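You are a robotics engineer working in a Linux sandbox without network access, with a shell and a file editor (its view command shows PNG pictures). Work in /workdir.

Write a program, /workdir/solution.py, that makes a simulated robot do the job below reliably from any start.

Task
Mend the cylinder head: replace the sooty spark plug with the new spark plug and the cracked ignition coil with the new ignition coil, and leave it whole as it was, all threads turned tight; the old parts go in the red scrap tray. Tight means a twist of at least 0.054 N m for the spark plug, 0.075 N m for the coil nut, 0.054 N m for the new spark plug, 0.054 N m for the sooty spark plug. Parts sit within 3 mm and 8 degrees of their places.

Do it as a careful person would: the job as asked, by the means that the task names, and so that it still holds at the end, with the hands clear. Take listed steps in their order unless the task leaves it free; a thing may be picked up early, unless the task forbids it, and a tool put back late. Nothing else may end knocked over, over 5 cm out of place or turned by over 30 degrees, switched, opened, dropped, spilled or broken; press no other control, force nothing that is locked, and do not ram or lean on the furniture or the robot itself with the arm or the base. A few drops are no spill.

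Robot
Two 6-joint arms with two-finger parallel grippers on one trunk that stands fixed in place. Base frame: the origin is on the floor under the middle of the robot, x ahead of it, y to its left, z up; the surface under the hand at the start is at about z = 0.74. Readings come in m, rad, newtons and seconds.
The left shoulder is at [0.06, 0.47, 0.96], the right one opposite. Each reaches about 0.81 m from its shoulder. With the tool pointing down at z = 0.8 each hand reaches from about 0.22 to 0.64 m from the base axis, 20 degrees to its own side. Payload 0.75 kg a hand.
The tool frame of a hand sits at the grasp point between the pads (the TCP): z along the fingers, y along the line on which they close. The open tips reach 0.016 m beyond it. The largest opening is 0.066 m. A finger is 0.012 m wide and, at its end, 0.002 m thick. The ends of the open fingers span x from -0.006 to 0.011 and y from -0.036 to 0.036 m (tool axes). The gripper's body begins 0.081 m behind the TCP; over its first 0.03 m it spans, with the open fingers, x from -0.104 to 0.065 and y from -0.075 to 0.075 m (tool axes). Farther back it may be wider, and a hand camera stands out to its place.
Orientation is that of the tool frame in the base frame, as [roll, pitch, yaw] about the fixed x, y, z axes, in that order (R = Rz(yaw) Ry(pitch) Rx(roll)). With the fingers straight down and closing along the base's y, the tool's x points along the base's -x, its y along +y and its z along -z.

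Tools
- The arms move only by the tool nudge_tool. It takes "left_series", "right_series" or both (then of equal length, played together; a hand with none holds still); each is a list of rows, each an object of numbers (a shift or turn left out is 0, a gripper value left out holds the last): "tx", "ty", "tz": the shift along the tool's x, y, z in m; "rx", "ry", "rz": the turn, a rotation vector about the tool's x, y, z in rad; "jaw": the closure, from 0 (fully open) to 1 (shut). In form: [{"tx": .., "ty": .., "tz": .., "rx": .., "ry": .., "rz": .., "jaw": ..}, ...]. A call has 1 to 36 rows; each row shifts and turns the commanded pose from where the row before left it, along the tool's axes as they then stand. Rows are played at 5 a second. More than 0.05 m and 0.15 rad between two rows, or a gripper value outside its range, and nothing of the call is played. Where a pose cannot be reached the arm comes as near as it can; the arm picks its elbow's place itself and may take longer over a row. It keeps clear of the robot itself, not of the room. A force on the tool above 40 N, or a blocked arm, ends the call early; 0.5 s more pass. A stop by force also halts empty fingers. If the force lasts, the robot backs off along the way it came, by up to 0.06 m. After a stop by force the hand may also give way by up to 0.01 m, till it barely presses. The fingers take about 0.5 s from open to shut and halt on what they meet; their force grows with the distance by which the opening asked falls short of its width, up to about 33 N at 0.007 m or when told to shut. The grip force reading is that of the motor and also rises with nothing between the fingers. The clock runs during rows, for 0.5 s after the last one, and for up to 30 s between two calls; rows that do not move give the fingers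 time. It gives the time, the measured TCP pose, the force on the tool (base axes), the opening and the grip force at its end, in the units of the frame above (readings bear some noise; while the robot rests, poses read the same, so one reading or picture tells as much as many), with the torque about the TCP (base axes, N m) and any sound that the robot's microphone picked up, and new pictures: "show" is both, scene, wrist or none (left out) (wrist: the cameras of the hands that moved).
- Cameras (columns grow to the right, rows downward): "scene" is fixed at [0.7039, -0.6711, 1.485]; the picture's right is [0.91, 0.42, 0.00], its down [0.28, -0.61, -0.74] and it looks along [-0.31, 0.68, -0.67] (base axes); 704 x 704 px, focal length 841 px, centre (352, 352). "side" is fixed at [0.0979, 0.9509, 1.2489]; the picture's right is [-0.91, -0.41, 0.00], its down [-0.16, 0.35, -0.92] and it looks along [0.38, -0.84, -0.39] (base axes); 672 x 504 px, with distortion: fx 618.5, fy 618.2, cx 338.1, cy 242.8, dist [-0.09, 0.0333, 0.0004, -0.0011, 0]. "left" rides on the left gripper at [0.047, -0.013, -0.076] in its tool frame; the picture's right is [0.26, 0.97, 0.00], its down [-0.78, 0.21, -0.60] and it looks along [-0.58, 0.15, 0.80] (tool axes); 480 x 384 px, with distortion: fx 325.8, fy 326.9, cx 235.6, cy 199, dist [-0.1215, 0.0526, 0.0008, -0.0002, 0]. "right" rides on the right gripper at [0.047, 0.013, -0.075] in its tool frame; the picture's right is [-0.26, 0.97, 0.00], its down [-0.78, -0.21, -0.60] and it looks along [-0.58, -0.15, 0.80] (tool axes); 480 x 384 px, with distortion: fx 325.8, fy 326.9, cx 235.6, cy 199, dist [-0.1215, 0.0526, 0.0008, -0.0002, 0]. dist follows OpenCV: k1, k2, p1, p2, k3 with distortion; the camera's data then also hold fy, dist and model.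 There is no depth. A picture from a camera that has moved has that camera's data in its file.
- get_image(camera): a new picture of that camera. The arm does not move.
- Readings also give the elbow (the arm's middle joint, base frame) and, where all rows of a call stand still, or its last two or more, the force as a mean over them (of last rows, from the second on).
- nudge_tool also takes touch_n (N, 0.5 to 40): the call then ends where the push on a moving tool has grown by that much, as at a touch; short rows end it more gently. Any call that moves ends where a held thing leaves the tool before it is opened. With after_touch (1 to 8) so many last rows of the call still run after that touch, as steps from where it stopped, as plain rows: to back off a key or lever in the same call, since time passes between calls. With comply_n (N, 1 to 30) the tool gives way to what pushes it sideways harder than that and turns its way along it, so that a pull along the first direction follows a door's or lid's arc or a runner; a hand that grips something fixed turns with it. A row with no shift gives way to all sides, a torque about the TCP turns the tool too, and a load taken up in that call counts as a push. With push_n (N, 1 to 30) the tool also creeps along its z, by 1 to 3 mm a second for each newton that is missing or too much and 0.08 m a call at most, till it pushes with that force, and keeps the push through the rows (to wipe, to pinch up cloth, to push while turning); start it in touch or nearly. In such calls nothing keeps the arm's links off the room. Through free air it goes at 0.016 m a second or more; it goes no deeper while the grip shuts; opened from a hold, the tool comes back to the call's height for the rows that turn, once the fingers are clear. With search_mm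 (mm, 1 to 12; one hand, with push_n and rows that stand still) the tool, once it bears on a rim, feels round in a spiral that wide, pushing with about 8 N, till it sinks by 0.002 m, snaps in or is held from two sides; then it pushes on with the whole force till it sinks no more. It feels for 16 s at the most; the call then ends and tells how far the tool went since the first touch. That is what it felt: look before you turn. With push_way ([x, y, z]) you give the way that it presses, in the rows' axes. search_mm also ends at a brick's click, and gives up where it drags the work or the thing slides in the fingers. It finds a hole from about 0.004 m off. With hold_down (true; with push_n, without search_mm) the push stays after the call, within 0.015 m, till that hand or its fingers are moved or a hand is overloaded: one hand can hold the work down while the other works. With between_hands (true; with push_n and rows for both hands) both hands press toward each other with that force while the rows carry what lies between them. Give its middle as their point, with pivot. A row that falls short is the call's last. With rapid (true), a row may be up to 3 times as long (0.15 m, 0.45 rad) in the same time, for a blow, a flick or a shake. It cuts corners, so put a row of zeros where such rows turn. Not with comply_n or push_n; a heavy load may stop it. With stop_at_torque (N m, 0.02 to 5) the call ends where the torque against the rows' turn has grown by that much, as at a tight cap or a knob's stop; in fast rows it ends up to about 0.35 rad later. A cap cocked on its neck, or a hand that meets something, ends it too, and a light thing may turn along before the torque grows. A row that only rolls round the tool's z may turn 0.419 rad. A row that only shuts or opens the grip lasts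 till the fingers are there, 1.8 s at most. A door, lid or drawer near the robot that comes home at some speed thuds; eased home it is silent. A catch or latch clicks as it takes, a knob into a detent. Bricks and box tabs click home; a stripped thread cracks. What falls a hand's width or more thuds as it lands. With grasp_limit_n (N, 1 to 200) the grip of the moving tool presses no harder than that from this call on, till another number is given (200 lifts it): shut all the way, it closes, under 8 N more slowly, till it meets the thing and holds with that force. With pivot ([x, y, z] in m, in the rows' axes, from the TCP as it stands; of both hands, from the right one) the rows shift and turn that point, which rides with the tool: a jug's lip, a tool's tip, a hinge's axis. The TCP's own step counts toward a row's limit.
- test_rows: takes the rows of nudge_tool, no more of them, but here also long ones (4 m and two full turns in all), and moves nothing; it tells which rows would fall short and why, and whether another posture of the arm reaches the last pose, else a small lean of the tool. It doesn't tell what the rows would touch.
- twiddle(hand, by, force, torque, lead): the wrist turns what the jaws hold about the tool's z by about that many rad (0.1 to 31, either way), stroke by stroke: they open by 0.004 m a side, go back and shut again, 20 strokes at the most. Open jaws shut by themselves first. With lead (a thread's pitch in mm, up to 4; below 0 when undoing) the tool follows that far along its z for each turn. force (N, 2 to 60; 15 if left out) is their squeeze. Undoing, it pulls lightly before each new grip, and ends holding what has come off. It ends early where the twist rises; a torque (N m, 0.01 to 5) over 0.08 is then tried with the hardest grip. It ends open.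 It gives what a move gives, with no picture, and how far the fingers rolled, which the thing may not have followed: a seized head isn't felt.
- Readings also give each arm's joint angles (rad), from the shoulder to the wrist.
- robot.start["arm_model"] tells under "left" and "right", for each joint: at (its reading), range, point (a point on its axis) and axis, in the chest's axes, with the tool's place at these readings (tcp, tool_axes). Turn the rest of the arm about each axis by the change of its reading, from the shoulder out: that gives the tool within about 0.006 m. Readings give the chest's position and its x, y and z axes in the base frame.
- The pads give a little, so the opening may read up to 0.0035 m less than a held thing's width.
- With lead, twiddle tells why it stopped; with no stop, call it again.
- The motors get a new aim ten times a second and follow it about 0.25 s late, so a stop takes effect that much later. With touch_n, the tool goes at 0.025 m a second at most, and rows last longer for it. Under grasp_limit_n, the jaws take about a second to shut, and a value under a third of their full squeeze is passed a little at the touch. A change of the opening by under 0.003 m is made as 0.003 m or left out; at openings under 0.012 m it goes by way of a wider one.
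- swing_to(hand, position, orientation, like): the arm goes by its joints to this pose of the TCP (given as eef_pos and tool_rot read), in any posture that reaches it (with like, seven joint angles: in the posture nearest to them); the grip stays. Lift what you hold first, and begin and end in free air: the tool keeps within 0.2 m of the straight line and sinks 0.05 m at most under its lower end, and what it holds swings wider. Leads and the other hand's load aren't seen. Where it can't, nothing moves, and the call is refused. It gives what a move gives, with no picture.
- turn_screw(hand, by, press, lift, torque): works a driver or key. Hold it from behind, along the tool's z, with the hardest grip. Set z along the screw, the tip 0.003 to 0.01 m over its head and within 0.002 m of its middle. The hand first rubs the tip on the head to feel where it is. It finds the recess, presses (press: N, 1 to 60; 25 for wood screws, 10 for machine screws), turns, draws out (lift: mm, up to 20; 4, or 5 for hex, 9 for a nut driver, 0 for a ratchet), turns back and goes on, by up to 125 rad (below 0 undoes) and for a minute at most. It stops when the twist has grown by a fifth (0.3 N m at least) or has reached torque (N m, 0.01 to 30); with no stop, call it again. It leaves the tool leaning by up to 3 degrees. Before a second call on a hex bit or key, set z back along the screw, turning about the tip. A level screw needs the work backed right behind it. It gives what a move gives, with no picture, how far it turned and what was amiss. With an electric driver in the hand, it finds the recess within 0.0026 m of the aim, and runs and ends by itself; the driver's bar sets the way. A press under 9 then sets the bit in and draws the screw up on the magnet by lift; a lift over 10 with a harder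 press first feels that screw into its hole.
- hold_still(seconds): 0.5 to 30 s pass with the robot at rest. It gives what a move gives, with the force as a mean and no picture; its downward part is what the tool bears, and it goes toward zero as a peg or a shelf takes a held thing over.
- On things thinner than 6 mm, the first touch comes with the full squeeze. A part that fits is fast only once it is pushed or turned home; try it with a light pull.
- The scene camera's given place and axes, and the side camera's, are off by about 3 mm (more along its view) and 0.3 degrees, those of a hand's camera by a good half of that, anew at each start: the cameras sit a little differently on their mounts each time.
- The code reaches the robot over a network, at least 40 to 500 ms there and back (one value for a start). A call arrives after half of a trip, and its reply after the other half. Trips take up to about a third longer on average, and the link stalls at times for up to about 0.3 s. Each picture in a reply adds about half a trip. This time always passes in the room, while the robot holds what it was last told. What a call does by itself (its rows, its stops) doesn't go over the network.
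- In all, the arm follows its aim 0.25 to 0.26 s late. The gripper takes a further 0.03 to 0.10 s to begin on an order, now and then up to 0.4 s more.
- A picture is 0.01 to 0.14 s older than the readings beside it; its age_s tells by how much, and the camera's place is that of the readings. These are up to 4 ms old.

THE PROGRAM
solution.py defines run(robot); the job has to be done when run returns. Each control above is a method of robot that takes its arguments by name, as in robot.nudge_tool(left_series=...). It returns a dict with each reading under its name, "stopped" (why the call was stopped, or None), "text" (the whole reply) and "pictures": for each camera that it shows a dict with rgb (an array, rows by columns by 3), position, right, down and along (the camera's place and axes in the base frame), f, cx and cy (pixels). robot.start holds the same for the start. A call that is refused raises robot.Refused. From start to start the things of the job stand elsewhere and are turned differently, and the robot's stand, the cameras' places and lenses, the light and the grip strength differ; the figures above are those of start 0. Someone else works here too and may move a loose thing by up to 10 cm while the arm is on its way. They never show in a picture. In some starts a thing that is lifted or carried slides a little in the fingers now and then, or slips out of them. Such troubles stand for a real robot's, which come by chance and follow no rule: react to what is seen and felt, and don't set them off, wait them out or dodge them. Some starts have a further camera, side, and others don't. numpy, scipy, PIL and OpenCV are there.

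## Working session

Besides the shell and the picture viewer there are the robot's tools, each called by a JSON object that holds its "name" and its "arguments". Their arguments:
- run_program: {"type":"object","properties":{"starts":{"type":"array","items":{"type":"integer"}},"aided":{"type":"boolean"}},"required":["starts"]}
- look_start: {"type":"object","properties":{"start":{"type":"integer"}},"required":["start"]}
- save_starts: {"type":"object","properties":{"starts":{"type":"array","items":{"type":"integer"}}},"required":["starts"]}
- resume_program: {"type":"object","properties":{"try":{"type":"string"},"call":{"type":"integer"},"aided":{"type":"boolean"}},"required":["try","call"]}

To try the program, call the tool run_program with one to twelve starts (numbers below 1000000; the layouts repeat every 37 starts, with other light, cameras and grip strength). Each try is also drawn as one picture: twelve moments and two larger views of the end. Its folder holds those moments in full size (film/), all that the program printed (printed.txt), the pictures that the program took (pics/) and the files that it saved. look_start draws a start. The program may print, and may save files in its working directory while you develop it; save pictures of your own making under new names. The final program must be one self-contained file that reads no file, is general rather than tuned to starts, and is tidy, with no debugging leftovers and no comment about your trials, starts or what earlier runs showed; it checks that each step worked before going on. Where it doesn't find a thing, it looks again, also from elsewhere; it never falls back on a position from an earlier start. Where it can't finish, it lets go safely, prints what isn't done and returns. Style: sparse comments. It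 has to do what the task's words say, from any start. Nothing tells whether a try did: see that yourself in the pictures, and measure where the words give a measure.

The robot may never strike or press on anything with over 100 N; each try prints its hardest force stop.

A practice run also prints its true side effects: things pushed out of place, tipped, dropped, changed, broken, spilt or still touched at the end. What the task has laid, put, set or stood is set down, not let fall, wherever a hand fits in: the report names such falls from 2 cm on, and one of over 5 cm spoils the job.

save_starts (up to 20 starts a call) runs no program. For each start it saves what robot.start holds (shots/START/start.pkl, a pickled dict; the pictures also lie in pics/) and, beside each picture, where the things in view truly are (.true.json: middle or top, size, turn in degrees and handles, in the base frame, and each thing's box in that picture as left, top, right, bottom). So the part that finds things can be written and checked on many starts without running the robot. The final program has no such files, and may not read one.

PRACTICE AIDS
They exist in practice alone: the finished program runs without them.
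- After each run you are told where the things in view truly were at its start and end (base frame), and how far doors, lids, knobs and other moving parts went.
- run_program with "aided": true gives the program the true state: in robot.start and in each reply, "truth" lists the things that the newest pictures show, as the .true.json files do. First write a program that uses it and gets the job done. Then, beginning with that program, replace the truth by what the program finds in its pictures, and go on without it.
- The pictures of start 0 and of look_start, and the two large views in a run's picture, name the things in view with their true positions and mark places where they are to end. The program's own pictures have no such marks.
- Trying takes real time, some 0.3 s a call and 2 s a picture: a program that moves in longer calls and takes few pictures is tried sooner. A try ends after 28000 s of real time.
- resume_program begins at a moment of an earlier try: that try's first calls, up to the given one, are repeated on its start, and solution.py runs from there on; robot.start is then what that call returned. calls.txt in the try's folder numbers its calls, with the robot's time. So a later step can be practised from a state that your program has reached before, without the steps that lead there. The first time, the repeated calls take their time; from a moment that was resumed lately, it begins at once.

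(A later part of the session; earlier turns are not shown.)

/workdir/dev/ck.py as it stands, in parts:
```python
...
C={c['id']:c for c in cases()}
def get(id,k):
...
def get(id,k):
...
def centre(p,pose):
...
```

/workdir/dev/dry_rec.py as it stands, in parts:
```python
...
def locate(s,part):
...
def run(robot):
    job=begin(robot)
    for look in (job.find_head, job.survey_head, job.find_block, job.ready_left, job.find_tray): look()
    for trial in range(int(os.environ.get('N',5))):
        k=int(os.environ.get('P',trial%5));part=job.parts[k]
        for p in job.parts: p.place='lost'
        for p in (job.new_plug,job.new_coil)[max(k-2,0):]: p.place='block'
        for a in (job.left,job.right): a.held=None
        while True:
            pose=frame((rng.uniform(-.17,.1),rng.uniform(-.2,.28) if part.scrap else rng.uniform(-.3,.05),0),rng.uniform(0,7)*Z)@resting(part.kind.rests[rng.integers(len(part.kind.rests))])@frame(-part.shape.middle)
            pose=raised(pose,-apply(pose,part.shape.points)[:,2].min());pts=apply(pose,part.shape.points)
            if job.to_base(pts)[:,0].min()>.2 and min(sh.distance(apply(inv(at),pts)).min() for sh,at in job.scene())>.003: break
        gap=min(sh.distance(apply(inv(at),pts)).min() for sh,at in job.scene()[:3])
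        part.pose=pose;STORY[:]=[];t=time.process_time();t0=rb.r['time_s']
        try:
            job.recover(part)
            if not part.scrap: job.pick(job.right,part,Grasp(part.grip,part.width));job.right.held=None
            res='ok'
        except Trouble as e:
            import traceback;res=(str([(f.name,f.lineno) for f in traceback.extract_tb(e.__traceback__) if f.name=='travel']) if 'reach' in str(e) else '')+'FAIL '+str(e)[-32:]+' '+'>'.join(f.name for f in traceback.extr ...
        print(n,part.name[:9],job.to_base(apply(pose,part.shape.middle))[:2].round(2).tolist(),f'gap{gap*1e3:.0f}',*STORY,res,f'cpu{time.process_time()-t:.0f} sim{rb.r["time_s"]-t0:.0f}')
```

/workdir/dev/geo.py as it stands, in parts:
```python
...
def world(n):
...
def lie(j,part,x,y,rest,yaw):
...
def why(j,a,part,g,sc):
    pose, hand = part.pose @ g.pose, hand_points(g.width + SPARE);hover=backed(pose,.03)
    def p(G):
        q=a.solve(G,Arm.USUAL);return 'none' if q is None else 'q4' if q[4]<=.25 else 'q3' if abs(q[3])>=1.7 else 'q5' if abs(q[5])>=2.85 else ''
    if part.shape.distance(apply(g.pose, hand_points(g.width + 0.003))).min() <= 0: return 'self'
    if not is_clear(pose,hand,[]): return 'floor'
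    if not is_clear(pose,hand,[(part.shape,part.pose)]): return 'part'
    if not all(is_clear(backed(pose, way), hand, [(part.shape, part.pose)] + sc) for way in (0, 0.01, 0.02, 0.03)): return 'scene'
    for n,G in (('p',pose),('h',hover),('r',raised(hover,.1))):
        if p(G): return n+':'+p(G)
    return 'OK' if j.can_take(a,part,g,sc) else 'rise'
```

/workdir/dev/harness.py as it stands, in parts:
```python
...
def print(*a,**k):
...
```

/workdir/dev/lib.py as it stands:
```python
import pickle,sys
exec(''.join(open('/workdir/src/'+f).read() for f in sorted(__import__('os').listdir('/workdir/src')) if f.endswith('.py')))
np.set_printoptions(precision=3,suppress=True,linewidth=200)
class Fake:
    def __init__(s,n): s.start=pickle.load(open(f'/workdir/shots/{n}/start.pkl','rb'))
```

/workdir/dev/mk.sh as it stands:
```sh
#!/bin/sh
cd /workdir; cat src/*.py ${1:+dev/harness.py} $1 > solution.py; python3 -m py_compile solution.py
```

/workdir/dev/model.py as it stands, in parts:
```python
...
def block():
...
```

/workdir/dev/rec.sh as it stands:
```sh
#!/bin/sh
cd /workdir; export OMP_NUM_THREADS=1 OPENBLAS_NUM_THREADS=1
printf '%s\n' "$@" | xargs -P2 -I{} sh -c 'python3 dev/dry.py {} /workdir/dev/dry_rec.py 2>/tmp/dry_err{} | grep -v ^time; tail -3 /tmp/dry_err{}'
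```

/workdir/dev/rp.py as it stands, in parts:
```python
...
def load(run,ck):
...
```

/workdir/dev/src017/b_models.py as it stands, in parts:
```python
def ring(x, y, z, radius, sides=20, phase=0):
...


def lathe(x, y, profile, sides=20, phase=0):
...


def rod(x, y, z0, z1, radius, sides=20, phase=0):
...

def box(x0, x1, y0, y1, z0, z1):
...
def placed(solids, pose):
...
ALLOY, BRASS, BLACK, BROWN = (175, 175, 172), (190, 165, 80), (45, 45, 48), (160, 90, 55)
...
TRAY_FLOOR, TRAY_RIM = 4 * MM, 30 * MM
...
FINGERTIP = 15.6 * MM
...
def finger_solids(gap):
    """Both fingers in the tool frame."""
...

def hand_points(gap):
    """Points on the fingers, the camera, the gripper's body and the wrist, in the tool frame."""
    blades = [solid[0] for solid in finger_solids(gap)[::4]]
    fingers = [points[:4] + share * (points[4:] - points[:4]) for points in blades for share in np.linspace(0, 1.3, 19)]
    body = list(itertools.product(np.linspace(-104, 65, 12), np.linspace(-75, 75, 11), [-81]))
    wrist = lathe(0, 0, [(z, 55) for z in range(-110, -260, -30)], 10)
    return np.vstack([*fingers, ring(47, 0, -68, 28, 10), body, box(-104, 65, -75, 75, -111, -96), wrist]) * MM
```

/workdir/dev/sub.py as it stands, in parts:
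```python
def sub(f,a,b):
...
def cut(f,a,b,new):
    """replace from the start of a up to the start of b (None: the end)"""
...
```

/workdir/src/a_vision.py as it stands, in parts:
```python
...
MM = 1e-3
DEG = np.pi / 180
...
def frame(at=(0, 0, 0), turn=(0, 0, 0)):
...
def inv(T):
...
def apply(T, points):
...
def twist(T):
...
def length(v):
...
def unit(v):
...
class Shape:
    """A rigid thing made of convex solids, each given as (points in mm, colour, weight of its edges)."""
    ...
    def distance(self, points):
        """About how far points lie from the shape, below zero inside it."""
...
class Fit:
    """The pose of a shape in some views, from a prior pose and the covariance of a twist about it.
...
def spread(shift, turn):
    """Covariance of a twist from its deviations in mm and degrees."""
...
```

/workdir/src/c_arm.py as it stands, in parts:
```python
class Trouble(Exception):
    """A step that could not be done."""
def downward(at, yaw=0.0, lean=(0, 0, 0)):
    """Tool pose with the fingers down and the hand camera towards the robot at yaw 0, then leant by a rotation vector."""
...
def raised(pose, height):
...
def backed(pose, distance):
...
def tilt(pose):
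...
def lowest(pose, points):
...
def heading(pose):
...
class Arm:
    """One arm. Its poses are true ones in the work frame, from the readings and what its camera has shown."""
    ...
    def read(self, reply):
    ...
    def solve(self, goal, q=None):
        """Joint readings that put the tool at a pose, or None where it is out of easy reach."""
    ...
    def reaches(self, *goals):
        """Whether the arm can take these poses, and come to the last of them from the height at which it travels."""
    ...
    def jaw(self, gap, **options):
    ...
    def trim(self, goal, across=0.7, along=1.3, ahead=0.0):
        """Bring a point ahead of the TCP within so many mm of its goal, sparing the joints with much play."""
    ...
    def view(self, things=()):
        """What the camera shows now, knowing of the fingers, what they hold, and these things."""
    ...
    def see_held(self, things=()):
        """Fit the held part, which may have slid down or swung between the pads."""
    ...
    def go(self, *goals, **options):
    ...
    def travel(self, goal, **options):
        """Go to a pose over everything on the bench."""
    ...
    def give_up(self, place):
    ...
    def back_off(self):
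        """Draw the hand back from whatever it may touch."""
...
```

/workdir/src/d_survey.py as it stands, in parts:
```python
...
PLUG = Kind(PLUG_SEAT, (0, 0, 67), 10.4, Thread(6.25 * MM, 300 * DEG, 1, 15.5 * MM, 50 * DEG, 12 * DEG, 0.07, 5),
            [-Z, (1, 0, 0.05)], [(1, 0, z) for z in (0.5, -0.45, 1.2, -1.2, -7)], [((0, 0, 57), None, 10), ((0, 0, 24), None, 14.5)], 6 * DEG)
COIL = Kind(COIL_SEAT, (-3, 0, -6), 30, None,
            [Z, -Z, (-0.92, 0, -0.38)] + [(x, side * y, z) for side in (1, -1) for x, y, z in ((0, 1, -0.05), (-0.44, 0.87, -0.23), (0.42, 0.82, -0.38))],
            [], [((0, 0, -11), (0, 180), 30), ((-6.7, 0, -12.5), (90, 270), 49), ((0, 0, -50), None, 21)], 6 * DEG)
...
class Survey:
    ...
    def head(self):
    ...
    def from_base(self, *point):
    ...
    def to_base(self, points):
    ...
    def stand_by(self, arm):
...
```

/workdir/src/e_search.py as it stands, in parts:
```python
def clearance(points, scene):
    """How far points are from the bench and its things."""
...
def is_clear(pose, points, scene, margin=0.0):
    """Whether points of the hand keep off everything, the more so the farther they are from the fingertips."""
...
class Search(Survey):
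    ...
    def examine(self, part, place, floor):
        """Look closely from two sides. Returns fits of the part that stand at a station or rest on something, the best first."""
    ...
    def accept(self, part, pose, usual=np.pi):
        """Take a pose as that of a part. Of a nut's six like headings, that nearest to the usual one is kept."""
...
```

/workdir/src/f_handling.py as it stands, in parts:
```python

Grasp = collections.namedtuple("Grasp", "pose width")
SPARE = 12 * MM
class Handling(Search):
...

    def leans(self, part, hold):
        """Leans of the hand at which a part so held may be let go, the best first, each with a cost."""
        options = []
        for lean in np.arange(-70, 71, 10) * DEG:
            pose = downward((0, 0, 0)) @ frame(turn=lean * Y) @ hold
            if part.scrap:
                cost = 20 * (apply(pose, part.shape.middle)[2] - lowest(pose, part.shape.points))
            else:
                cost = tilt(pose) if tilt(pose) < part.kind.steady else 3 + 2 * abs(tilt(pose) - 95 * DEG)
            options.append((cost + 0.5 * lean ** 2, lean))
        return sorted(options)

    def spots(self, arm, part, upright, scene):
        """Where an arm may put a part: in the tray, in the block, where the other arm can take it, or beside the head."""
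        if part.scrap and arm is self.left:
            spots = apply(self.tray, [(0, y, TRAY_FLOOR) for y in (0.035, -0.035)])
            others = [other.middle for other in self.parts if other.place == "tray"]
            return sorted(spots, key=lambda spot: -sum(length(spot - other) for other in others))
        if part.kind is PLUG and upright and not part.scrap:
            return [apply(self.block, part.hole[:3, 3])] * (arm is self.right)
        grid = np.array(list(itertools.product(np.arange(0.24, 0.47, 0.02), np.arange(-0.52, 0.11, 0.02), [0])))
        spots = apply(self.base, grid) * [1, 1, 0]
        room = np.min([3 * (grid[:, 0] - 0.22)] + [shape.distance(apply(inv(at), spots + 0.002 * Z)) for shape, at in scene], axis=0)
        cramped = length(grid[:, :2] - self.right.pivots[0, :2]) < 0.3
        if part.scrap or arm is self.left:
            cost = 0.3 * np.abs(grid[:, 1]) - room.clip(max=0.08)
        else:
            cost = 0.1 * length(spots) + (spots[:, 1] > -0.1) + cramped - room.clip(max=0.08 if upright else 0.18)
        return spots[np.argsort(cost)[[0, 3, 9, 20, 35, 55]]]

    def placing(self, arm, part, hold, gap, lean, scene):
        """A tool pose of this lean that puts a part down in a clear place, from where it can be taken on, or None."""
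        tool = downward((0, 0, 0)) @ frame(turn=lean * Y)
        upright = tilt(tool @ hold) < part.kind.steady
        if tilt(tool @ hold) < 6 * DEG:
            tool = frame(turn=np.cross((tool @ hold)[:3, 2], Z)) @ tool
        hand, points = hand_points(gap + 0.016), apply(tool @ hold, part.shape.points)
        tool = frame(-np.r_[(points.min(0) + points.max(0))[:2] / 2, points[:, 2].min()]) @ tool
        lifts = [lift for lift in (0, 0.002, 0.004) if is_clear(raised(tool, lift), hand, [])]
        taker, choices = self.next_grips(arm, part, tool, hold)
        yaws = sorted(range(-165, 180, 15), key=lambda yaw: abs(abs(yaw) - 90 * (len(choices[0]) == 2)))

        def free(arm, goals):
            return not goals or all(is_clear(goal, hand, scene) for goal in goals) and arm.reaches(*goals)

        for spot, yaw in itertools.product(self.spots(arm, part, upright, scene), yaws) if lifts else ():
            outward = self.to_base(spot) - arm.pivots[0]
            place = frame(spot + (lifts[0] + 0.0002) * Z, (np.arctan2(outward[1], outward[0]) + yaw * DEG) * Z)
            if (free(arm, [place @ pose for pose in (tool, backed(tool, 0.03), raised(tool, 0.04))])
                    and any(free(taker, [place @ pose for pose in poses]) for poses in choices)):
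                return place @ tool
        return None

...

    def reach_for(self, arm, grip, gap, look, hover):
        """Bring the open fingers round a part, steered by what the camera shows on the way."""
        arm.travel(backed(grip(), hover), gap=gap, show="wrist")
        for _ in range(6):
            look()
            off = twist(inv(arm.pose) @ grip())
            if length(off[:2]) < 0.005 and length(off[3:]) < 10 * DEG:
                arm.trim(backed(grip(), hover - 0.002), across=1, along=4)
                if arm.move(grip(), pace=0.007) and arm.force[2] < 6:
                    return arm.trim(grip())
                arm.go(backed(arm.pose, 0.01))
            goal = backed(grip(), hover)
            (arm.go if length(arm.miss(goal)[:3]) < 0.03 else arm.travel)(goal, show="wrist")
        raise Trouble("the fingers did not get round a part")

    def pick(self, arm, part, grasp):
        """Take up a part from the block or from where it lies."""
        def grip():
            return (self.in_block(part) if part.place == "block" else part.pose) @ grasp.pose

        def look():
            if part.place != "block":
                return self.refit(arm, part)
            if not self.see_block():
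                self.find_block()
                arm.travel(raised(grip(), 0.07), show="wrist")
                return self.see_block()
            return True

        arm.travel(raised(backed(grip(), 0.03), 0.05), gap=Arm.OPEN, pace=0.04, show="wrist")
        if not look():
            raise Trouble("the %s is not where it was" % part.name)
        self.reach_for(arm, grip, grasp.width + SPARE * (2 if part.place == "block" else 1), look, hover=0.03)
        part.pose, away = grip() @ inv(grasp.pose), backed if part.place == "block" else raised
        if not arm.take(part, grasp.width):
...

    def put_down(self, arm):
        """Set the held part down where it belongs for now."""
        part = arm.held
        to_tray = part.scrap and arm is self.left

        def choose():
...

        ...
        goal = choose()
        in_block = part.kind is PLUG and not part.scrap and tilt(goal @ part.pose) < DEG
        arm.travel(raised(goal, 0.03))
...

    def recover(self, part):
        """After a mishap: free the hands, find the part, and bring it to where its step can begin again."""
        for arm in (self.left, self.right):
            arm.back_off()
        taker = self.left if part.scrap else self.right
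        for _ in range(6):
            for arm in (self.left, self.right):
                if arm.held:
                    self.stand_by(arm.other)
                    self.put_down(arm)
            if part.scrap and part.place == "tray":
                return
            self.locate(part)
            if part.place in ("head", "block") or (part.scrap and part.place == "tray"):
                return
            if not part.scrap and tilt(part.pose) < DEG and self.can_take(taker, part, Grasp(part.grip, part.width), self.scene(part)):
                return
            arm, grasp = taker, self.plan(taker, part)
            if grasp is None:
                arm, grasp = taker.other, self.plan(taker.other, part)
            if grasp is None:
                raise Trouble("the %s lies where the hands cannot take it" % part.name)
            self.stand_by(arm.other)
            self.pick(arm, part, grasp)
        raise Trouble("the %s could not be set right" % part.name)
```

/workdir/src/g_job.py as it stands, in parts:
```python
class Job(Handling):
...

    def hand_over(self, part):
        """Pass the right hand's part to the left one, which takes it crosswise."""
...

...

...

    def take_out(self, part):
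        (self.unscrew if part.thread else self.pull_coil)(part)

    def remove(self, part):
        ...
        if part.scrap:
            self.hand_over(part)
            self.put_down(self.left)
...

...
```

```bash
cat /tmp/bash_jobs.1000/0586b792a46c/stdout /tmp/bash_jobs.1000/0586b792a46c/stderr
```

```text
3 coil nut [0.29, -0.3] gap10 t103 FAIL s where the hands cannot take it recover cpu3 sim18
3 cracked i [0.29, -0.08] gap28 t68 L ok cpu4 sim47
3 sooty spa [0.31, 0.07] gap39 t0 L ok cpu4 sim49
3 new spark [0.4, -0.24] gap24 t0 R block R ok cpu4 sim51
3 new ignit [0.45, -0.28] gap53 t68 R t0 R ok cpu5 sim72
3 coil nut [0.53, -0.28] gap117 t0 R ok cpu2 sim25
3 cracked i [0.27, 0.05] gap41 t68 L ok cpu4 sim59
3 sooty spa [0.44, 0.16] gap7 t0 L ok cpu5 sim59
3 new spark [0.43, -0.28] gap64 t0 R ok cpu2 sim27
3 new ignit [0.5, -0.35] gap118 t87 R t0 R ok cpu5 sim58
0 coil nut [0.46, -0.2] gap19 t0 R t0 R ok cpu5 sim65
0 cracked i [0.26, 0.12] gap33 t77 L ok cpu3 sim49
0 sooty spa [0.46, -0.2] gap16 t0 R t0 L ok cpu37 sim98
0 new spark [0.34, -0.24] gap6 t93 R t93 R block R ok cpu6 sim89
0 new ignit [0.3, -0.15] gap35 t68 R t0 R ok cpu4 sim74
0 coil nut [0.37, -0.04] gap7 t180 R t102 R t0 R ok cpu8 sim112
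0 cracked i [0.3, 0.06] gap21 t87 L ok cpu3 sim52
0 sooty spa [0.35, -0.05] gap25 t0 L ok cpu5 sim57
0 new spark [0.36, -0.19] gap11 t93 R t90 R block R ok cpu6 sim101
0 new ignit [0.32, -0.17] gap15 t68 R t68 R t0 R ok cpu6 sim92
7 coil nut [0.29, -0.13] gap4 t0 FAIL s where the hands cannot take it recover cpu5 sim18
7 cracked i [0.29, -0.21] gap9 t68 FAIL s where the hands cannot take it recover cpu42 sim16
7 sooty spa [0.26, -0.04] gap45 t0 L ok cpu4 sim49
7 new spark [0.35, -0.27] gap51 t0 R ok cpu1 sim33
7 new ignit [0.38, -0.26] gap15 t87 R t87 R t0 R ok cpu8 sim120
7 coil nut [0.22, -0.37] gap149 t0 R t0 R ok cpu4 sim70
7 cracked i [0.27, -0.16] gap5 t68 FAIL s where the hands cannot take it recover cpu4 sim16
7 sooty spa [0.25, -0.21] gap29 t93 FAIL s where the hands cannot take it recover cpu36 sim16
7 new spark [0.24, -0.25] gap51 t93 R t93 R block R ok cpu10 sim118
7 new ignit [0.32, -0.32] gap61 t180 R t68 R t0 R ok cpu8 sim94
12 coil nut [0.28, -0.11] gap28 t0 FAIL s where the hands cannot take it recover cpu4 sim18
12 cracked i [0.31, -0.23] gap15 t0 FAIL s where the hands cannot take it recover cpu437 sim13
12 sooty spa [0.24, 0.09] gap24 t93 L ok cpu3 sim59
12 new spark [0.36, -0.4] gap31 t0 R ok cpu1 sim27
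12 new ignit [0.33, -0.28] gap43 t87 R t0 R ok cpu4 sim59
12 coil nut [0.28, -0.37] gap107 t103 R t0 R ok cpu6 sim59
12 cracked i [0.47, 0.11] gap6 t68 FAIL s where the hands cannot take it recover cpu5 sim17
12 sooty spa [0.32, -0.23] gap20 t93 FAIL s where the hands cannot take it recover cpu94 sim16
12 new spark [0.38, -0.29] gap51 t0 R ok cpu1 sim26
12 new ignit [0.26, -0.16] gap4 t180 R t87 R t0 R ok cpu9 sim115

real	11m0.310s
user	13m45.172s
sys	0m2.810s
```

```bash
cd /workdir; cat > /tmp/ed.py <<'EOF'
exec(open('/workdir/dev/sub.py').read())
cut('b_models.py','def hand_points(',None,'''def hand_solids(gap):
    """The fingers, the camera, the gripper's body and the wrist, in the tool frame."""
    return finger_solids(gap) + [(points, BLACK, 0) for points in (rod(47, 0, -96, -68, 28), box(-104, 65, -75, 75, -111, -81), rod(0, 0, -260, -110, 55))]


def hand_points(gap):
    """Points on the outside of the hand."""
    blades = [solid[0] for solid in finger_solids(gap)[::4]]
    fingers = [points[:4] + share * (points[4:] - points[:4]) for points in blades for share in np.linspace(0, 1.3, 19)]
    body = list(itertools.product(np.linspace(-104, 65, 12), np.linspace(-75, 75, 11), [-81]))
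    wrist = lathe(0, 0, [(z, 55) for z in range(-110, -260, -30)], 10)
    return np.vstack([*fingers, ring(47, 0, -68, 28, 10), body, box(-104, 65, -75, 75, -111, -96), wrist]) * MM
''')
cut('f_handling.py','Grasp = collections','    def leans(','''Grasp = collections.namedtuple("Grasp", "pose width gap")


class Handling(Search):
    """Taking loose parts up, passing them on and putting them down."""

    def holds(self, part, depth, level=0):
        """Tool poses that have a part between the pads with the fingertips so far beyond its middle, each with its width and a key."""
        for index, (at, turns, width) in enumerate(part.kind.holds):
            for turn, swing in itertools.product(turns or level + np.arange(0, 360, 15), range(-180, 180, 10)):
                pose = downward(np.array(at) * MM, turn * DEG) @ frame(turn=swing * DEG * Y) @ frame((-0.003, 0, depth - FINGERTIP))
                yield pose, width * MM, (index, swing)

    def grasps(self, part):
        """Ways to take a part as it lies, each with a cost and a key that like grasps share."""
        floor, tips = lowest(part.pose, part.shape.points), {}
        for (pose, width, key), spare in itertools.product(self.holds(part, 0.006, np.arctan2(*part.pose[2, 1::-1]) / DEG), (0.012, 0.005)):
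            tool, gap = part.pose @ pose, width + spare
            lean = np.pi - tilt(tool)
            if lean < 55 * DEG:
                short = max(floor + 0.001 - lowest(tool, hand_points(gap)), 0) / np.cos(lean)
                cost = lean ** 2 + abs(tool[2, 1]) + 0.05 * key[0] + 50 * short - 60 * spare
                if short < 0.005:
                    yield cost, key, Grasp(backed(pose, short), width, gap)

    def can_take(self, arm, part, grasp, scene):
        pose, hand = part.pose @ grasp.pose, hand_points(grasp.gap)
        hover = backed(pose, 0.03)
        return (part.shape.distance(apply(grasp.pose, hand_points(grasp.width + 0.003))).min() > 0
                and all(is_clear(backed(pose, way), hand, [(part.shape, part.pose)] + scene) for way in (0, 0.01, 0.02, 0.03))
                and all(is_clear(raised(start, way), hand, scene) for start in (pose, hover) for way in (0.02, 0.05, 0.09))
                and arm.reaches(pose, hover))

    def passing(self, part, hold, gap):
        """Where the right hand offers a part so held, and the left hand's pose on the part, or None."""
        giver, options, scene = inv(hold), [], self.scene(part)
        for taker, width, (_, swing) in self.holds(part, 0.0085):
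            up, left = -unit(giver[:3, 2] + taker[:3, 2]), unit(giver[:3, 2] - taker[:3, 2])
            pose = frame(self.from_base(0.3, 0, 0.97), [np.cross(left, up), left, up]) @ frame(-apply(taker, 0.007 * Z))
            angle = np.arccos(np.clip(giver[:3, 2] @ taker[:3, 2], -1, 1))
            if 84 * DEG < angle < 125 * DEG:
                cost = abs(angle - 90 * DEG) + 0.5 * abs(np.cos(swing * DEG)) + 0.2 * ((pose @ giver)[0, 0] - (pose @ taker)[1, 0])
                options.append((cost, pose, taker, width))
        hand, other = hand_points(Arm.OPEN), Shape(hand_solids(gap + 0.016))
        for _, pose, taker, width in sorted(options, key=lambda option: option[0]):
            closing = hand_points(width + 0.003)
            if (part.shape.distance(apply(taker, closing)).min() > 0 and is_clear(pose @ taker, closing, [(other, pose @ giver)], 0.004)
                    and all(is_clear(backed(pose @ taker, way), hand, [(other, pose @ giver), (part.shape, pose)], 0.004) for way in (0, 0.015, 0.035))
                    and all(is_clear(pose @ tool, hand, scene, 0.01) for tool in (giver, taker))
                    and self.right.reaches(pose @ giver, backed(pose @ giver, 0.05)) and self.left.reaches(pose @ taker, backed(pose @ taker, 0.08))):
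                return pose @ giver, taker
        return None

    def hand_over(self):
        """Pass the right hand's part to the left one."""
        right, left, part = self.right, self.left, self.right.held
        self.stand_by(left)
        right.travel(downward((min(self.from_base(0.3, 0, 0)[0], -0.06), 0, 0.25)), show="wrist")
        right.see_held()
        meeting = self.passing(part, part.pose, right.gap)
        if meeting is None:
            raise Trouble("the %s cannot be passed on as it is held" % part.name)
        offer, taker = meeting
        right.go(offer, swing=True, show="wrist")
        right.see_held()
        pose = right.pose @ part.pose
        left.go(backed(pose @ taker, 0.08), swing=True, gap=Arm.OPEN)
        left.go(backed(pose @ taker, 0.035), show="wrist")
        both = Shape(part.solids + placed(finger_solids(right.gap), inv(part.pose)))
        fit = Fit([left.view()], both, pose, spread(4, 1.5), search=20, reach=8)
        if fit.quality > 0.5:
            pose = fit.pose
        left.go(pose @ taker, pace=0.01)
        left.trim(pose @ taker, across=1.5, along=2)
        left.jaw(0)
        if left.gap < 0.005:
            raise Trouble("the left hand missed the " + part.name)
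        right.give_up("hand")
        part.pose = pose
        left.hold(part)
        right.jaw(right.gap + 0.016)
        right.go(backed(right.pose, 0.05), pace=0.02)

''')
sub('f_handling.py','floor, tips = lowest(part.pose, part.shape.points), {}','floor = lowest(part.pose, part.shape.points)')
cut('f_handling.py','    def spots(','    def reach_for(','''    def spots(self, arm, part, upright, scene):
        """Where an arm may put a part: in the tray, in the block, or on a free piece of the bench beside the head."""
        if arm is self.left:
            spots = apply(self.tray, [(0, y, TRAY_FLOOR) for y in (0.035, -0.035)])
            others = [other.middle for other in self.parts if other.place == "tray"]
            return sorted(spots, key=lambda spot: -sum(length(spot - other) for other in others))
        if part is self.new_plug and upright:
            return [apply(self.block, part.hole[:3, 3])]
        grid = np.array(list(itertools.product(np.arange(0.24, 0.47, 0.02), np.arange(-0.52, 0.11, 0.02), [0])))
        spots = apply(self.base, grid) * [1, 1, 0]
        room = np.min([3 * (grid[:, 0] - 0.22)] + [shape.distance(apply(inv(at), spots + 0.002 * Z)) for shape, at in scene], axis=0)
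        cramped = length(grid[:, :2] - arm.pivots[0, :2]) < 0.3
        cost = 0.1 * length(spots) + (spots[:, 1] > -0.1) + cramped - room.clip(max=0.08 if upright else 0.18)
        return spots[np.argsort(cost)[[0, 3, 9, 20, 35, 55]]]

    def placing(self, arm, part, hold, gap, lean, scene):
        """A tool pose of this lean that puts a part down in a clear place, from where it can be taken again, or None."""
        tool = downward((0, 0, 0)) @ frame(turn=lean * Y)
        upright = tilt(tool @ hold) < part.kind.steady
        if tilt(tool @ hold) < 6 * DEG:
            tool = frame(turn=np.cross((tool @ hold)[:3, 2], Z)) @ tool
        hand, points = hand_points(gap + 0.016), apply(tool @ hold, part.shape.points)
        tool = frame(-np.r_[(points.min(0) + points.max(0))[:2] / 2, points[:, 2].min()]) @ tool
        lifts = [lift for lift in (0, 0.002, 0.004) if is_clear(raised(tool, lift), hand, [])]
        regrips = [tool @ hold @ part.grip] if part is self.new_coil else []
        if not part.scrap and not upright:
            regrips = [downward(tool[:3, 3] * [1, 1, 0] + 0.03 * Z) @ frame(turn=side * 45 * DEG * Y) for side in (1, -1)]
        yaws = sorted(range(-165, 180, 15), key=lambda yaw: abs(abs(yaw) - 90 * (len(regrips) == 2)))
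        for spot, yaw in itertools.product(self.spots(arm, part, upright, scene), yaws) if lifts else ():
            outward = self.to_base(spot) - arm.pivots[0]
            place = frame(spot + (lifts[0] + 0.0002) * Z, (np.arctan2(outward[1], outward[0]) + yaw * DEG) * Z)
            goals = [place @ pose for pose in (*regrips, tool, backed(tool, 0.03), raised(tool, 0.04))]
            if all(is_clear(goal, hand, scene) for goal in goals) and arm.reaches(*goals):
                return place @ tool
        return None

    def plan(self, arm, part):
        """The grasp by which an arm can best take a part up and be rid of it again, or None."""
        scene, grasps, passed = self.scene(part), list(self.grasps(part)), part.scrap and arm is self.right
        options = [(cost + more, index, lean) for index, (cost, _, grasp) in enumerate(grasps)
                   for more, lean in ([(0, 0)] if passed else self.leans(part, inv(grasp.pose)))]
        takes, fruitless = {}, set()
        for _, index, lean in sorted(options):
            _, key, grasp = grasps[index]
            if (key, lean) in fruitless or len(fruitless) > 40:
                continue
            if index not in takes:
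                takes[index] = self.can_take(arm, part, grasp, scene)
            if takes[index]:
                hold = inv(grasp.pose)
                if (self.passing(part, hold, grasp.width) if passed else self.placing(arm, part, hold, grasp.width, lean, scene)) is not None:
                    return grasp
                fruitless.add((key, lean))
        return None

''')
sub('f_handling.py','grasp.width + SPARE * (2 if part.place == "block" else 1), look','grasp.gap + 0.012 * (part.place == "block"), look')
sub('f_handling.py','''        part = arm.held
        to_tray = part.scrap and arm is self.left
''','''        part, to_tray = arm.held, arm is self.left
''')
sub('f_handling.py','in_block = part.kind is PLUG and not part.scrap and tilt','in_block = part is self.new_plug and tilt')
cut('f_handling.py','    def recover(',None,'''    def recover(self, part):
        """After a mishap: free the hands, find the part, and bring it to where its step can begin again."""
        for arm in (self.left, self.right):
            arm.back_off()
        for _ in range(6):
            for arm in (self.left, self.right):
                if arm.held:
                    self.stand_by(arm.other)
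                    self.put_down(arm)
            if part.scrap and part.place == "tray":
                return
            self.locate(part)
            if part.place in ("head", "block") or (part.scrap and part.place == "tray"):
                return
            if not part.scrap and tilt(part.pose) < DEG and self.can_take(self.right, part, from_above(part), self.scene(part)):
                return
            for arm in [self.left] * part.scrap + [self.right]:
                grasp = self.plan(arm, part)
                if grasp:
                    break
            else:
                raise Trouble("the %s lies where the hands cannot take it" % part.name)
            self.stand_by(arm.other)
            self.pick(arm, part, grasp)
            if part.scrap and self.right.held:
                self.hand_over()
        raise Trouble("the %s could not be set right" % part.name)
''')
sub('f_handling.py','''"pose width gap")

''','''"pose width gap")


def from_above(part):
    return Grasp(part.grip, part.width, part.width + 0.012)

''')
cut('g_job.py','    def hand_over(','    def take_out(','')
sub('g_job.py','self.hand_over(part)','self.hand_over()')
sub('g_job.py','Grasp(part.grip, part.width)','from_above(part)')
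s=open('/workdir/dev/dry_rec.py').read()
s=s.replace("Grasp(part.grip,part.width)","from_above(part)")
open('/workdir/dev/dry_rec.py','w').write(s)
EOF
python3 /tmp/ed.py; cat > /tmp/t.py <<'EOF'
exec(open('/workdir/dev/geo.py').read())
for n in (0,7,12):
  j=world(n)
  for p in (j.old_coil,j.old_plug):
    t=time.time();r=j.passing(p,inv(p.grip),p.width)
    o,tk=r;L=o@inv(p.grip)@tk
    at, short = ((0, 0, -0.045), 0.004) if p.kind is COIL else ((0, 0, 0.027), 0.007)
    offer = downward(j.from_base(0.3, 0, 0.97), 0, 45 * DEG * X) @ frame(-apply(inv(p.grip), at))
    g=backed(downward(apply(offer@inv(p.grip), at), -90 * DEG, -45 * DEG * X), short)
    print(n,p.name,time.time()-t,twist(inv(offer)@o)/([MM]*3+[DEG]*3),twist(inv(g)@L)/([MM]*3+[DEG]*3))
EOF
python3 /tmp/t.py
```

```text
0 cracked ignition coil 0.35992860794067383 [ 0.  -0.1 -2.   0.   0.  -0. ] [-0.  0. -3. -0.  0.  0.]
0 sooty spark plug 0.6944513320922852 [ 0.  -0.1  0.   0.   0.  -0. ] [ 0.  0.  0. -0.  0.  0.]
7 cracked ignition coil 0.4940059185028076 [ 0.  -0.1 -2.   0.   0.  -0. ] [-0.  0. -3. -0.  0.  0.]
7 sooty spark plug 0.6020858287811279 [ 0.  -0.1  0.   0.   0.  -0. ] [ 0.  0.  0. -0.  0.  0.]
12 cracked ignition coil 0.49798130989074707 [ 0.  -0.1 -2.   0.   0.  -0. ] [-0.  0. -3. -0.  0.  0.]
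12 sooty spark plug 0.7038702964782715 [ 0.  -0.1  0.   0.   0.  -0. ] [ 0.  0.  0. -0.  0.  0.]
```

```bash
cd /workdir; sh dev/mk.sh dev/x.py; time N=10 timeout 560 sh dev/rec.sh 0 3 7 12 2>&1 | cut -c1-170
```

```text
3 coil nut [0.29, -0.3] gap10 t103 R t102 R t0 R ok cpu9 sim92
3 cracked i [0.29, -0.08] gap28 t68 L ok cpu6 sim49
3 sooty spa [0.31, 0.07] gap39 t0 L ok cpu8 sim49
3 new spark [0.4, -0.24] gap24 t0 R block R ok cpu7 sim51
3 new ignit [0.45, -0.28] gap53 t68 R t0 R ok cpu6 sim72
3 coil nut [0.53, -0.28] gap117 t0 R ok cpu2 sim25
3 cracked i [0.27, 0.05] gap41 t68 L ok cpu5 sim59
3 sooty spa [0.44, 0.16] gap7 t0 L ok cpu7 sim59
3 new spark [0.43, -0.28] gap64 t0 R ok cpu1 sim27
3 new ignit [0.5, -0.35] gap118 t87 R t0 R ok cpu5 sim58
0 coil nut [0.46, -0.2] gap19 t0 R t0 R ok cpu6 sim65
0 cracked i [0.26, 0.12] gap33 t77 L ok cpu4 sim49
0 sooty spa [0.46, -0.2] gap16 t0 R ok cpu63 sim82
0 new spark [0.34, -0.24] gap6 t93 R t93 R block R ok cpu8 sim89
0 new ignit [0.3, -0.15] gap35 t68 R t0 R ok cpu5 sim74
0 coil nut [0.37, -0.04] gap7 t180 R t102 R t0 R ok cpu10 sim112
0 cracked i [0.3, 0.06] gap21 t87 L ok cpu4 sim52
0 sooty spa [0.35, -0.05] gap25 t0 L ok cpu8 sim57
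0 new spark [0.36, -0.19] gap11 t93 R t90 R block R ok cpu9 sim100
0 new ignit [0.32, -0.17] gap15 t68 R t68 R t0 R ok cpu9 sim92
7 coil nut [0.29, -0.13] gap4 t0 FAIL s where the hands cannot take it recover cpu5 sim18
7 cracked i [0.29, -0.21] gap9 t68 R ok cpu8 sim79
7 sooty spa [0.26, -0.04] gap45 t0 L ok cpu6 sim51
7 new spark [0.35, -0.27] gap51 t0 R ok cpu2 sim33
7 new ignit [0.38, -0.26] gap15 t87 R t87 R t0 R ok cpu9 sim121
7 coil nut [0.22, -0.37] gap149 t0 R t0 R ok cpu6 sim70
7 cracked i [0.27, -0.16] gap5 t68 FAIL s where the hands cannot take it recover cpu7 sim16
7 sooty spa [0.25, -0.21] gap29 t93 R ok cpu10 sim81
7 new spark [0.24, -0.25] gap51 t93 R t93 R block R ok cpu11 sim119
7 new ignit [0.32, -0.32] gap61 t180 R t68 R t0 R ok cpu9 sim94
12 coil nut [0.28, -0.11] gap28 t0 FAIL s where the hands cannot take it recover cpu4 sim18
12 cracked i [0.31, -0.23] gap15 t0 R ok cpu10 sim66
12 sooty spa [0.24, 0.09] gap24 t93 L ok cpu3 sim59
12 new spark [0.36, -0.4] gap31 t0 R ok cpu1 sim27
12 new ignit [0.33, -0.28] gap43 t87 R t0 R ok cpu4 sim59
12 coil nut [0.28, -0.37] gap107 t103 R t0 R ok cpu6 sim59
12 cracked i [0.47, 0.11] gap6 t68 FAIL s where the hands cannot take it recover cpu7 sim17
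12 sooty spa [0.32, -0.23] gap20 t93 R ok cpu9 sim75
12 new spark [0.38, -0.29] gap51 t0 R ok cpu1 sim26
12 new ignit [0.26, -0.16] gap4 t180 R t87 R t0 R ok cpu10 sim115
real	3m17.904s
user	5m31.229s
sys	0m2.914s
```

```bash
cd /workdir; python3 - <<'EOF'
s=open('/workdir/dev/geo.py').read()
s=s.replace("hand_points(g.width + SPARE)","hand_points(g.gap)").replace("('r',raised(hover,.1))","('r',raised(hover,max(.25-hover[2,3],0)))")
open('/workdir/dev/geo.py','w').write(s)
EOF
cat > /tmp/t.py <<'EOF'
exec(open('/workdir/dev/geo.py').read())
for n,k,x,y,rest in ((7,0,.29,-.13,0),(12,0,.28,-.11,0),(7,1,.27,-.16,2),(12,1,.47,.11,2)):
  j=world(n);p=j.parts[k];lie(j,p,x,y,rest,40);sc=j.scene(p)
  print(n,p.name,'work',p.middle,'block',j.block[:2,3],heading(j.block)/DEG,'clear',clearance(apply(p.pose,p.shape.points)+[0,0,.0],sc).min())
  for a in (j.right,j.left): print(a.side,collections.Counter(why(j,a,p,g,sc) for _,_,g in list(j.grasps(p))[::3]))
EOF
python3 /tmp/t.py
```

```text
7 coil nut work [-0.093  0.007  0.005] block [ 0.071 -0.188] -33.0 clear 0.0
right Counter({'scene': 80})
left Counter({'scene': 80})
12 coil nut work [-0.103  0.027  0.005] block [ 0.067 -0.215] -15.000000000000002 clear 0.0
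right Counter({'scene': 80})
left Counter({'scene': 80})
7 cracked ignition coil work [-0.113 -0.023  0.031] block [ 0.071 -0.188] -33.0 clear 0.0
right Counter({'self': 56, 'scene': 29, 'part': 6, 'floor': 5, 'p:q5': 1})
left Counter({'self': 56, 'scene': 29, 'part': 6, 'floor': 5, 'p:none': 1})
12 cracked ignition coil work [0.087 0.247 0.031] block [ 0.067 -0.215] -15.000000000000002 clear -0.004536498324171318
right Counter({'self': 56, 'scene': 18, 'p:none': 12, 'part': 6, 'floor': 5})
left Counter({'self': 56, 'scene': 18, 'part': 6, 'floor': 5, 'p:none': 5, 'OK': 5, 'r:none': 2})
```

```bash
cd /workdir; cat > dev/e4.py <<'EOF'
"""accepted poses of the 018 landings -> dev/land.pkl"""
exec(open('/workdir/dev/ck.py').read())
from multiprocessing import Pool
def one(id):
    c=C[id];G=[get(id,k) for k in(2,3)];G=[g for g in G if g[0]]
    if not G: return id,None,'no views'
    j,_,p=G[-1];views=[a.view(jj.scene(pp)) for jj,a,pp in G]*2
    j.look_from=lambda *a:views.pop(0)
    j.vantages=lambda *a:[(j.right,np.eye(4))]
    F=j.examine(p,c['c']+[.004,-.004,0],.0682 if c['c'][2]>.07 else .028 if id=='304e0' else 0)
    if not F: return id,None,'none'
    j.accept(p,F[0].pose)
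    return id,p.pose,f"{c['name'][:3]}{c['name'][-4:]} t{c['tilt']}/{tilt(p.pose)/DEG:.0f} e{length(centre(p,p.pose)-c['c'])/MM:.0f} q{F[0].quality:.2f} {p.place} low{lowest(p.pose,p.shape.points)/MM:.1f}"
def station(c): return c['tilt']<15 and c['c'][2]>.03 and 'nut' not in c['name'] and c['id']!='308c0'
out={}
with Pool(2) as P:
    for id,pose,s in P.imap(one,[i for i in sorted(C,key=lambda i:(C[i]['name'],i)) if not station(C[i])]): out[id]=pose;print(id,s,flush=True)
pickle.dump(out,open('/workdir/dev/land.pkl','wb'))
EOF
cat > dev/e5.py <<'EOF'
"""can the real landings be taken?"""
exec(open('/workdir/dev/ck.py').read())
from multiprocessing import Pool
L=pickle.load(open('/workdir/dev/land.pkl','rb'))
def one(id):
    j,_,p=get(id,2);p.pose,p.place=L[id],'bench';t=time.process_time()
    if not p.scrap and tilt(p.pose)<DEG and j.can_take(j.right,p,from_above(p),j.scene(p)): return f'{id}:top'
    for a in [j.left]*p.scrap+[j.right]:
        g=j.plan(a,p)
        if g: return f'{id}:{a.side[0]}{180-tilt(p.pose@g.pose)/DEG:.0f}'+'n'*int(g.gap-g.width<.01)
    return f'\n{id} FAIL {p.name} {p.middle/MM} {j.to_base(p.middle)} t{tilt(p.pose)/DEG:.0f}\n'
with Pool(2) as P: print(*P.map(one,[i for i in L if L[i] is not None and (len(sys.argv)<2 or i in sys.argv)],1))
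EOF
export OMP_NUM_THREADS=1 OPENBLAS_NUM_THREADS=1; time python3 dev/e4.py | paste - - 
```

```text
300a0 coi nut t0/0 e0 q0.82 bench low0.0	301f0 coi nut t0/0 e1 q0.90 bench low0.0
302a0 coi nut t0/0 e1 q0.78 bench low-0.0	303f0 coi nut t0/0 e1 q0.97 bench low-0.0
304a0 coi nut t0/0 e1 q0.74 bench low68.2	305a0 coi nut t0/0 e1 q0.90 bench low68.2
306a0 coi nut t0/0 e1 q0.88 bench low-0.0	307a0 coi nut t0/0 e0 q0.89 bench low-0.0
308f0 coi nut t0/0 e0 q0.82 bench low0.0	309a0 coi nut t0/0 e1 q0.87 bench low0.0
310a0 coi nut t0/0 e1 q0.93 bench low0.0	311f0 coi nut t0/0 e1 q0.81 bench low-0.0
300b1 cracoil t90/87 e2 q0.68 bench low0.0	301b0 cracoil t180/180 e2 q0.92 bench low0.0
302b0 cracoil t76/77 e10 q0.79 bench low66.1	303b0 cracoil t90/87 e4 q0.82 bench low0.0
304b0 cracoil t90/79 e18 q0.42 bench low10.9	305b1 no views
306b0 cracoil t90/87 e9 q0.87 bench low0.0	307b0 cracoil t90/87 e1 q0.77 bench low0.0
308b0 cracoil t83/87 e2 q0.88 bench low0.0	309b2 cracoil t180/180 e1 q0.79 bench low0.0
310b1 cracoil t71/68 e9 q0.87 bench low68.2	311b0 cracoil t180/180 e2 q0.37 bench low0.0
300e0 newcoil t90/87 e3 q0.81 bench low0.0	303e0 newcoil t90/87 e6 q0.78 bench low0.0
304e0 newcoil t90/87 e6 q0.78 bench low28.0	306e0 newcoil t90/87 e3 q0.79 bench low0.0
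307e0 newcoil t90/87 e8 q0.54 bench low0.0	308e0 newcoil t90/87 e6 q0.79 bench low0.0
310e0 no views	311e0 newcoil t90/87 e7 q0.78 bench low0.0
301d0 newplug t93/93 e2 q0.54 bench low0.0	304d0 newplug t93/93 e2 q0.57 bench low0.0
305d0 newplug t93/93 e14 q0.38 bench low0.0	306d0 newplug t141/139 e3 q0.48 bench low1.7
307d0 newplug t93/93 e2 q0.45 bench low0.0	308d0 newplug t93/93 e2 q0.48 bench low0.0
309d0 newplug t93/93 e1 q0.55 bench low0.0	311d0 newplug t93/96 e2 q0.62 bench low-1.8
300c0 sooplug t93/93 e3 q0.75 bench low0.0	301c0 sooplug t93/93 e2 q0.69 bench low0.0
302c0 sooplug t86/93 e2 q0.67 bench low68.2	303c0 sooplug t93/93 e2 q0.60 bench low0.0
304c1 sooplug t93/88 e11 q0.37 bench low77.3	305c0 sooplug t93/93 e2 q0.74 bench low0.0
306c1 sooplug t93/93 e2 q0.88 bench low0.0	307c0 sooplug t85/92 e2 q0.52 bench low73.9
308c0 sooplug t0/0 e0 q0.65 bench low68.2	309c0 sooplug t59/57 e2 q0.59 bench low2.5
310c0 sooplug t93/93 e2 q0.65 bench low0.0	311c0 sooplug t93/105 e5 q0.66 bench low-1.9
real	3m50.420s
user	7m7.530s
sys	0m15.001s
```

```bash
cd /workdir; export OMP_NUM_THREADS=1 OPENBLAS_NUM_THREADS=1; time python3 dev/e5.py
```

```text
300a0:top 301f0:top 302a0:r0 303f0:top 304a0:r10 305a0:r10 306a0:r10 307a0:top 308f0:top 309a0:r20 310a0:top 311f0:top 300b1:l7 301b0:r0 
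302b0 FAIL cracked ignition coil [-25.927  43.271  83.509] [ 0.407 -0.142  0.824] t77
 
303b0 FAIL cracked ignition coil [-91.583  61.98   14.789] [ 0.291 -0.077  0.757] t87
 304b0:r8 306b0:r17 307b0:r17 308b0:r7 309b2:r0 310b1:r25 311b0:l10 300e0:r7 303e0:r27 304e0:r7 306e0:r7n 307e0:r23 308e0:r27 311e0:r3 301d0:r3 304d0:r20n 305d0:r27n 306d0:r14 
307d0 FAIL new spark plug [ -34.021 -108.88     7.319] [ 0.347 -0.297  0.747] t93
 308d0:r3 309d0:r3 
311d0 FAIL new spark plug [ 26.571 -90.272   5.598] [ 0.409 -0.231  0.746] t96
 300c0:r17 
301c0 FAIL sooty spark plug [-112.408  127.774    7.326] [ 0.271 -0.011  0.748] t93
 
302c0 FAIL sooty spark plug [ 16.617 -33.926  75.525] [ 0.448 -0.22   0.816] t93
 303c0:l31n 
304c1 FAIL sooty spark plug [20.085 65.916 85.287] [0.402 0.031 0.825] t88
 305c0:l27 
306c1 FAIL sooty spark plug [-86.543 -46.706   7.322] [ 0.297 -0.285  0.746] t93
 
307c0 FAIL sooty spark plug [ 4.143 32.49  81.206] [ 0.387 -0.156  0.821] t92
 308c0:l30 309c0:l7 310c0:l17 
311c0 FAIL sooty spark plug [-66.969  40.689  10.15 ] [ 0.316 -0.1    0.751] t105

real	2m1.429s
user	3m51.188s
sys	0m1.795s
```

```bash
cd /workdir; cat > /tmp/t.py <<'EOF'
exec(open('/workdir/dev/ck.py').read())
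L=pickle.load(open('/workdir/dev/land.pkl','rb'))
def why(j,a,part,g,sc):
    pose, hand = part.pose @ g.pose, hand_points(g.gap);hover=backed(pose,.03)
    def p(G):
        q=a.solve(G,Arm.USUAL);return 'none' if q is None else 'q4' if q[4]<=.25 else 'q3' if abs(q[3])>=1.7 else 'q5' if abs(q[5])>=2.85 else ''
    if part.shape.distance(apply(g.pose, hand_points(g.width + 0.003))).min() <= 0: return 'self'
    if not is_clear(pose,hand,[(part.shape,part.pose)]): return 'part'
    for nm,pts in (('fing',hand[hand[:,2]>-.06]),('body',hand)):
        if not all(is_clear(backed(pose, way), pts, sc) for way in (0, 0.01, 0.02, 0.03)): return nm
    for n,G in (('p',pose),('h',hover),('r',raised(hover,max(.25-hover[2,3],0)))):
        if p(G): return n+':'+p(G)
    return 'OK' if j.can_take(a,part,g,sc) else 'rise'
for id in '302b0 303b0 307d0 311d0 301c0 302c0 304c1 306c1 307c0 311c0'.split():
    j,_,p=get(id,2);p.pose,p.place=L[id],'bench';sc=j.scene(p);G=list(j.grasps(p))
    print(id,(p.middle/MM).round(),p.pose[:3,2].round(1),dict(collections.Counter(why(j,j.right,p,g,sc) for _,_,g in G[::max(len(G)//100,1)])))
EOF
python3 /tmp/t.py; python3 - <<'EOF'
import cv2,numpy as np
a=cv2.imread('/workdir/start0/pics/000_side.png');b=cv2.imread('/workdir/start0/pics/000_scene.png')
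print(a.shape,b.shape)
cv2.imwrite('/workdir/dev/m.png',np.hstack([cv2.resize(a,None,fx=704/504,fy=704/504)[:704],b]))
EOF
```

```text
302b0 [-26.  43.  84.] [-0.4 -0.9  0.2] {'self': 42, 'part': 11, 'fing': 71}
303b0 [-92.  62.  15.] [0.1 1.  0. ] {'self': 32, 'part': 15, 'fing': 34, 'body': 35}
307d0 [ -34. -109.    7.] [-0.6 -0.8 -0.1] {'body': 63, 'p:q3': 5, 'p:q4': 6, 'fing': 55, 'p:none': 17, 'part': 4}
311d0 [ 27. -90.   6.] [ 1.  -0.2 -0.1] {'part': 150}
301c0 [-112.  128.    7.] [ 0.1 -1.  -0. ] {'body': 112, 'fing': 34, 'part': 4}
302c0 [ 17. -34.  76.] [ 0.6 -0.8 -0.1] {'fing': 150}
304c1 [20. 66. 85.] [ 0.1 -1.   0. ] {'fing': 105}
306c1 [-87. -47.   7.] [ 0.1 -1.  -0.1] {'fing': 97, 'body': 47, 'part': 4, 'p:q3': 1, 'p:none': 1}
307c0 [ 4. 32. 81.] [ 0.2  1.  -0. ] {'fing': 154, 'body': 4}
311c0 [-67.  41.  10.] [ 0.1  1.  -0.3] {'part': 92, 'fing': 52}
(504, 672, 3) (704, 704, 3)
```

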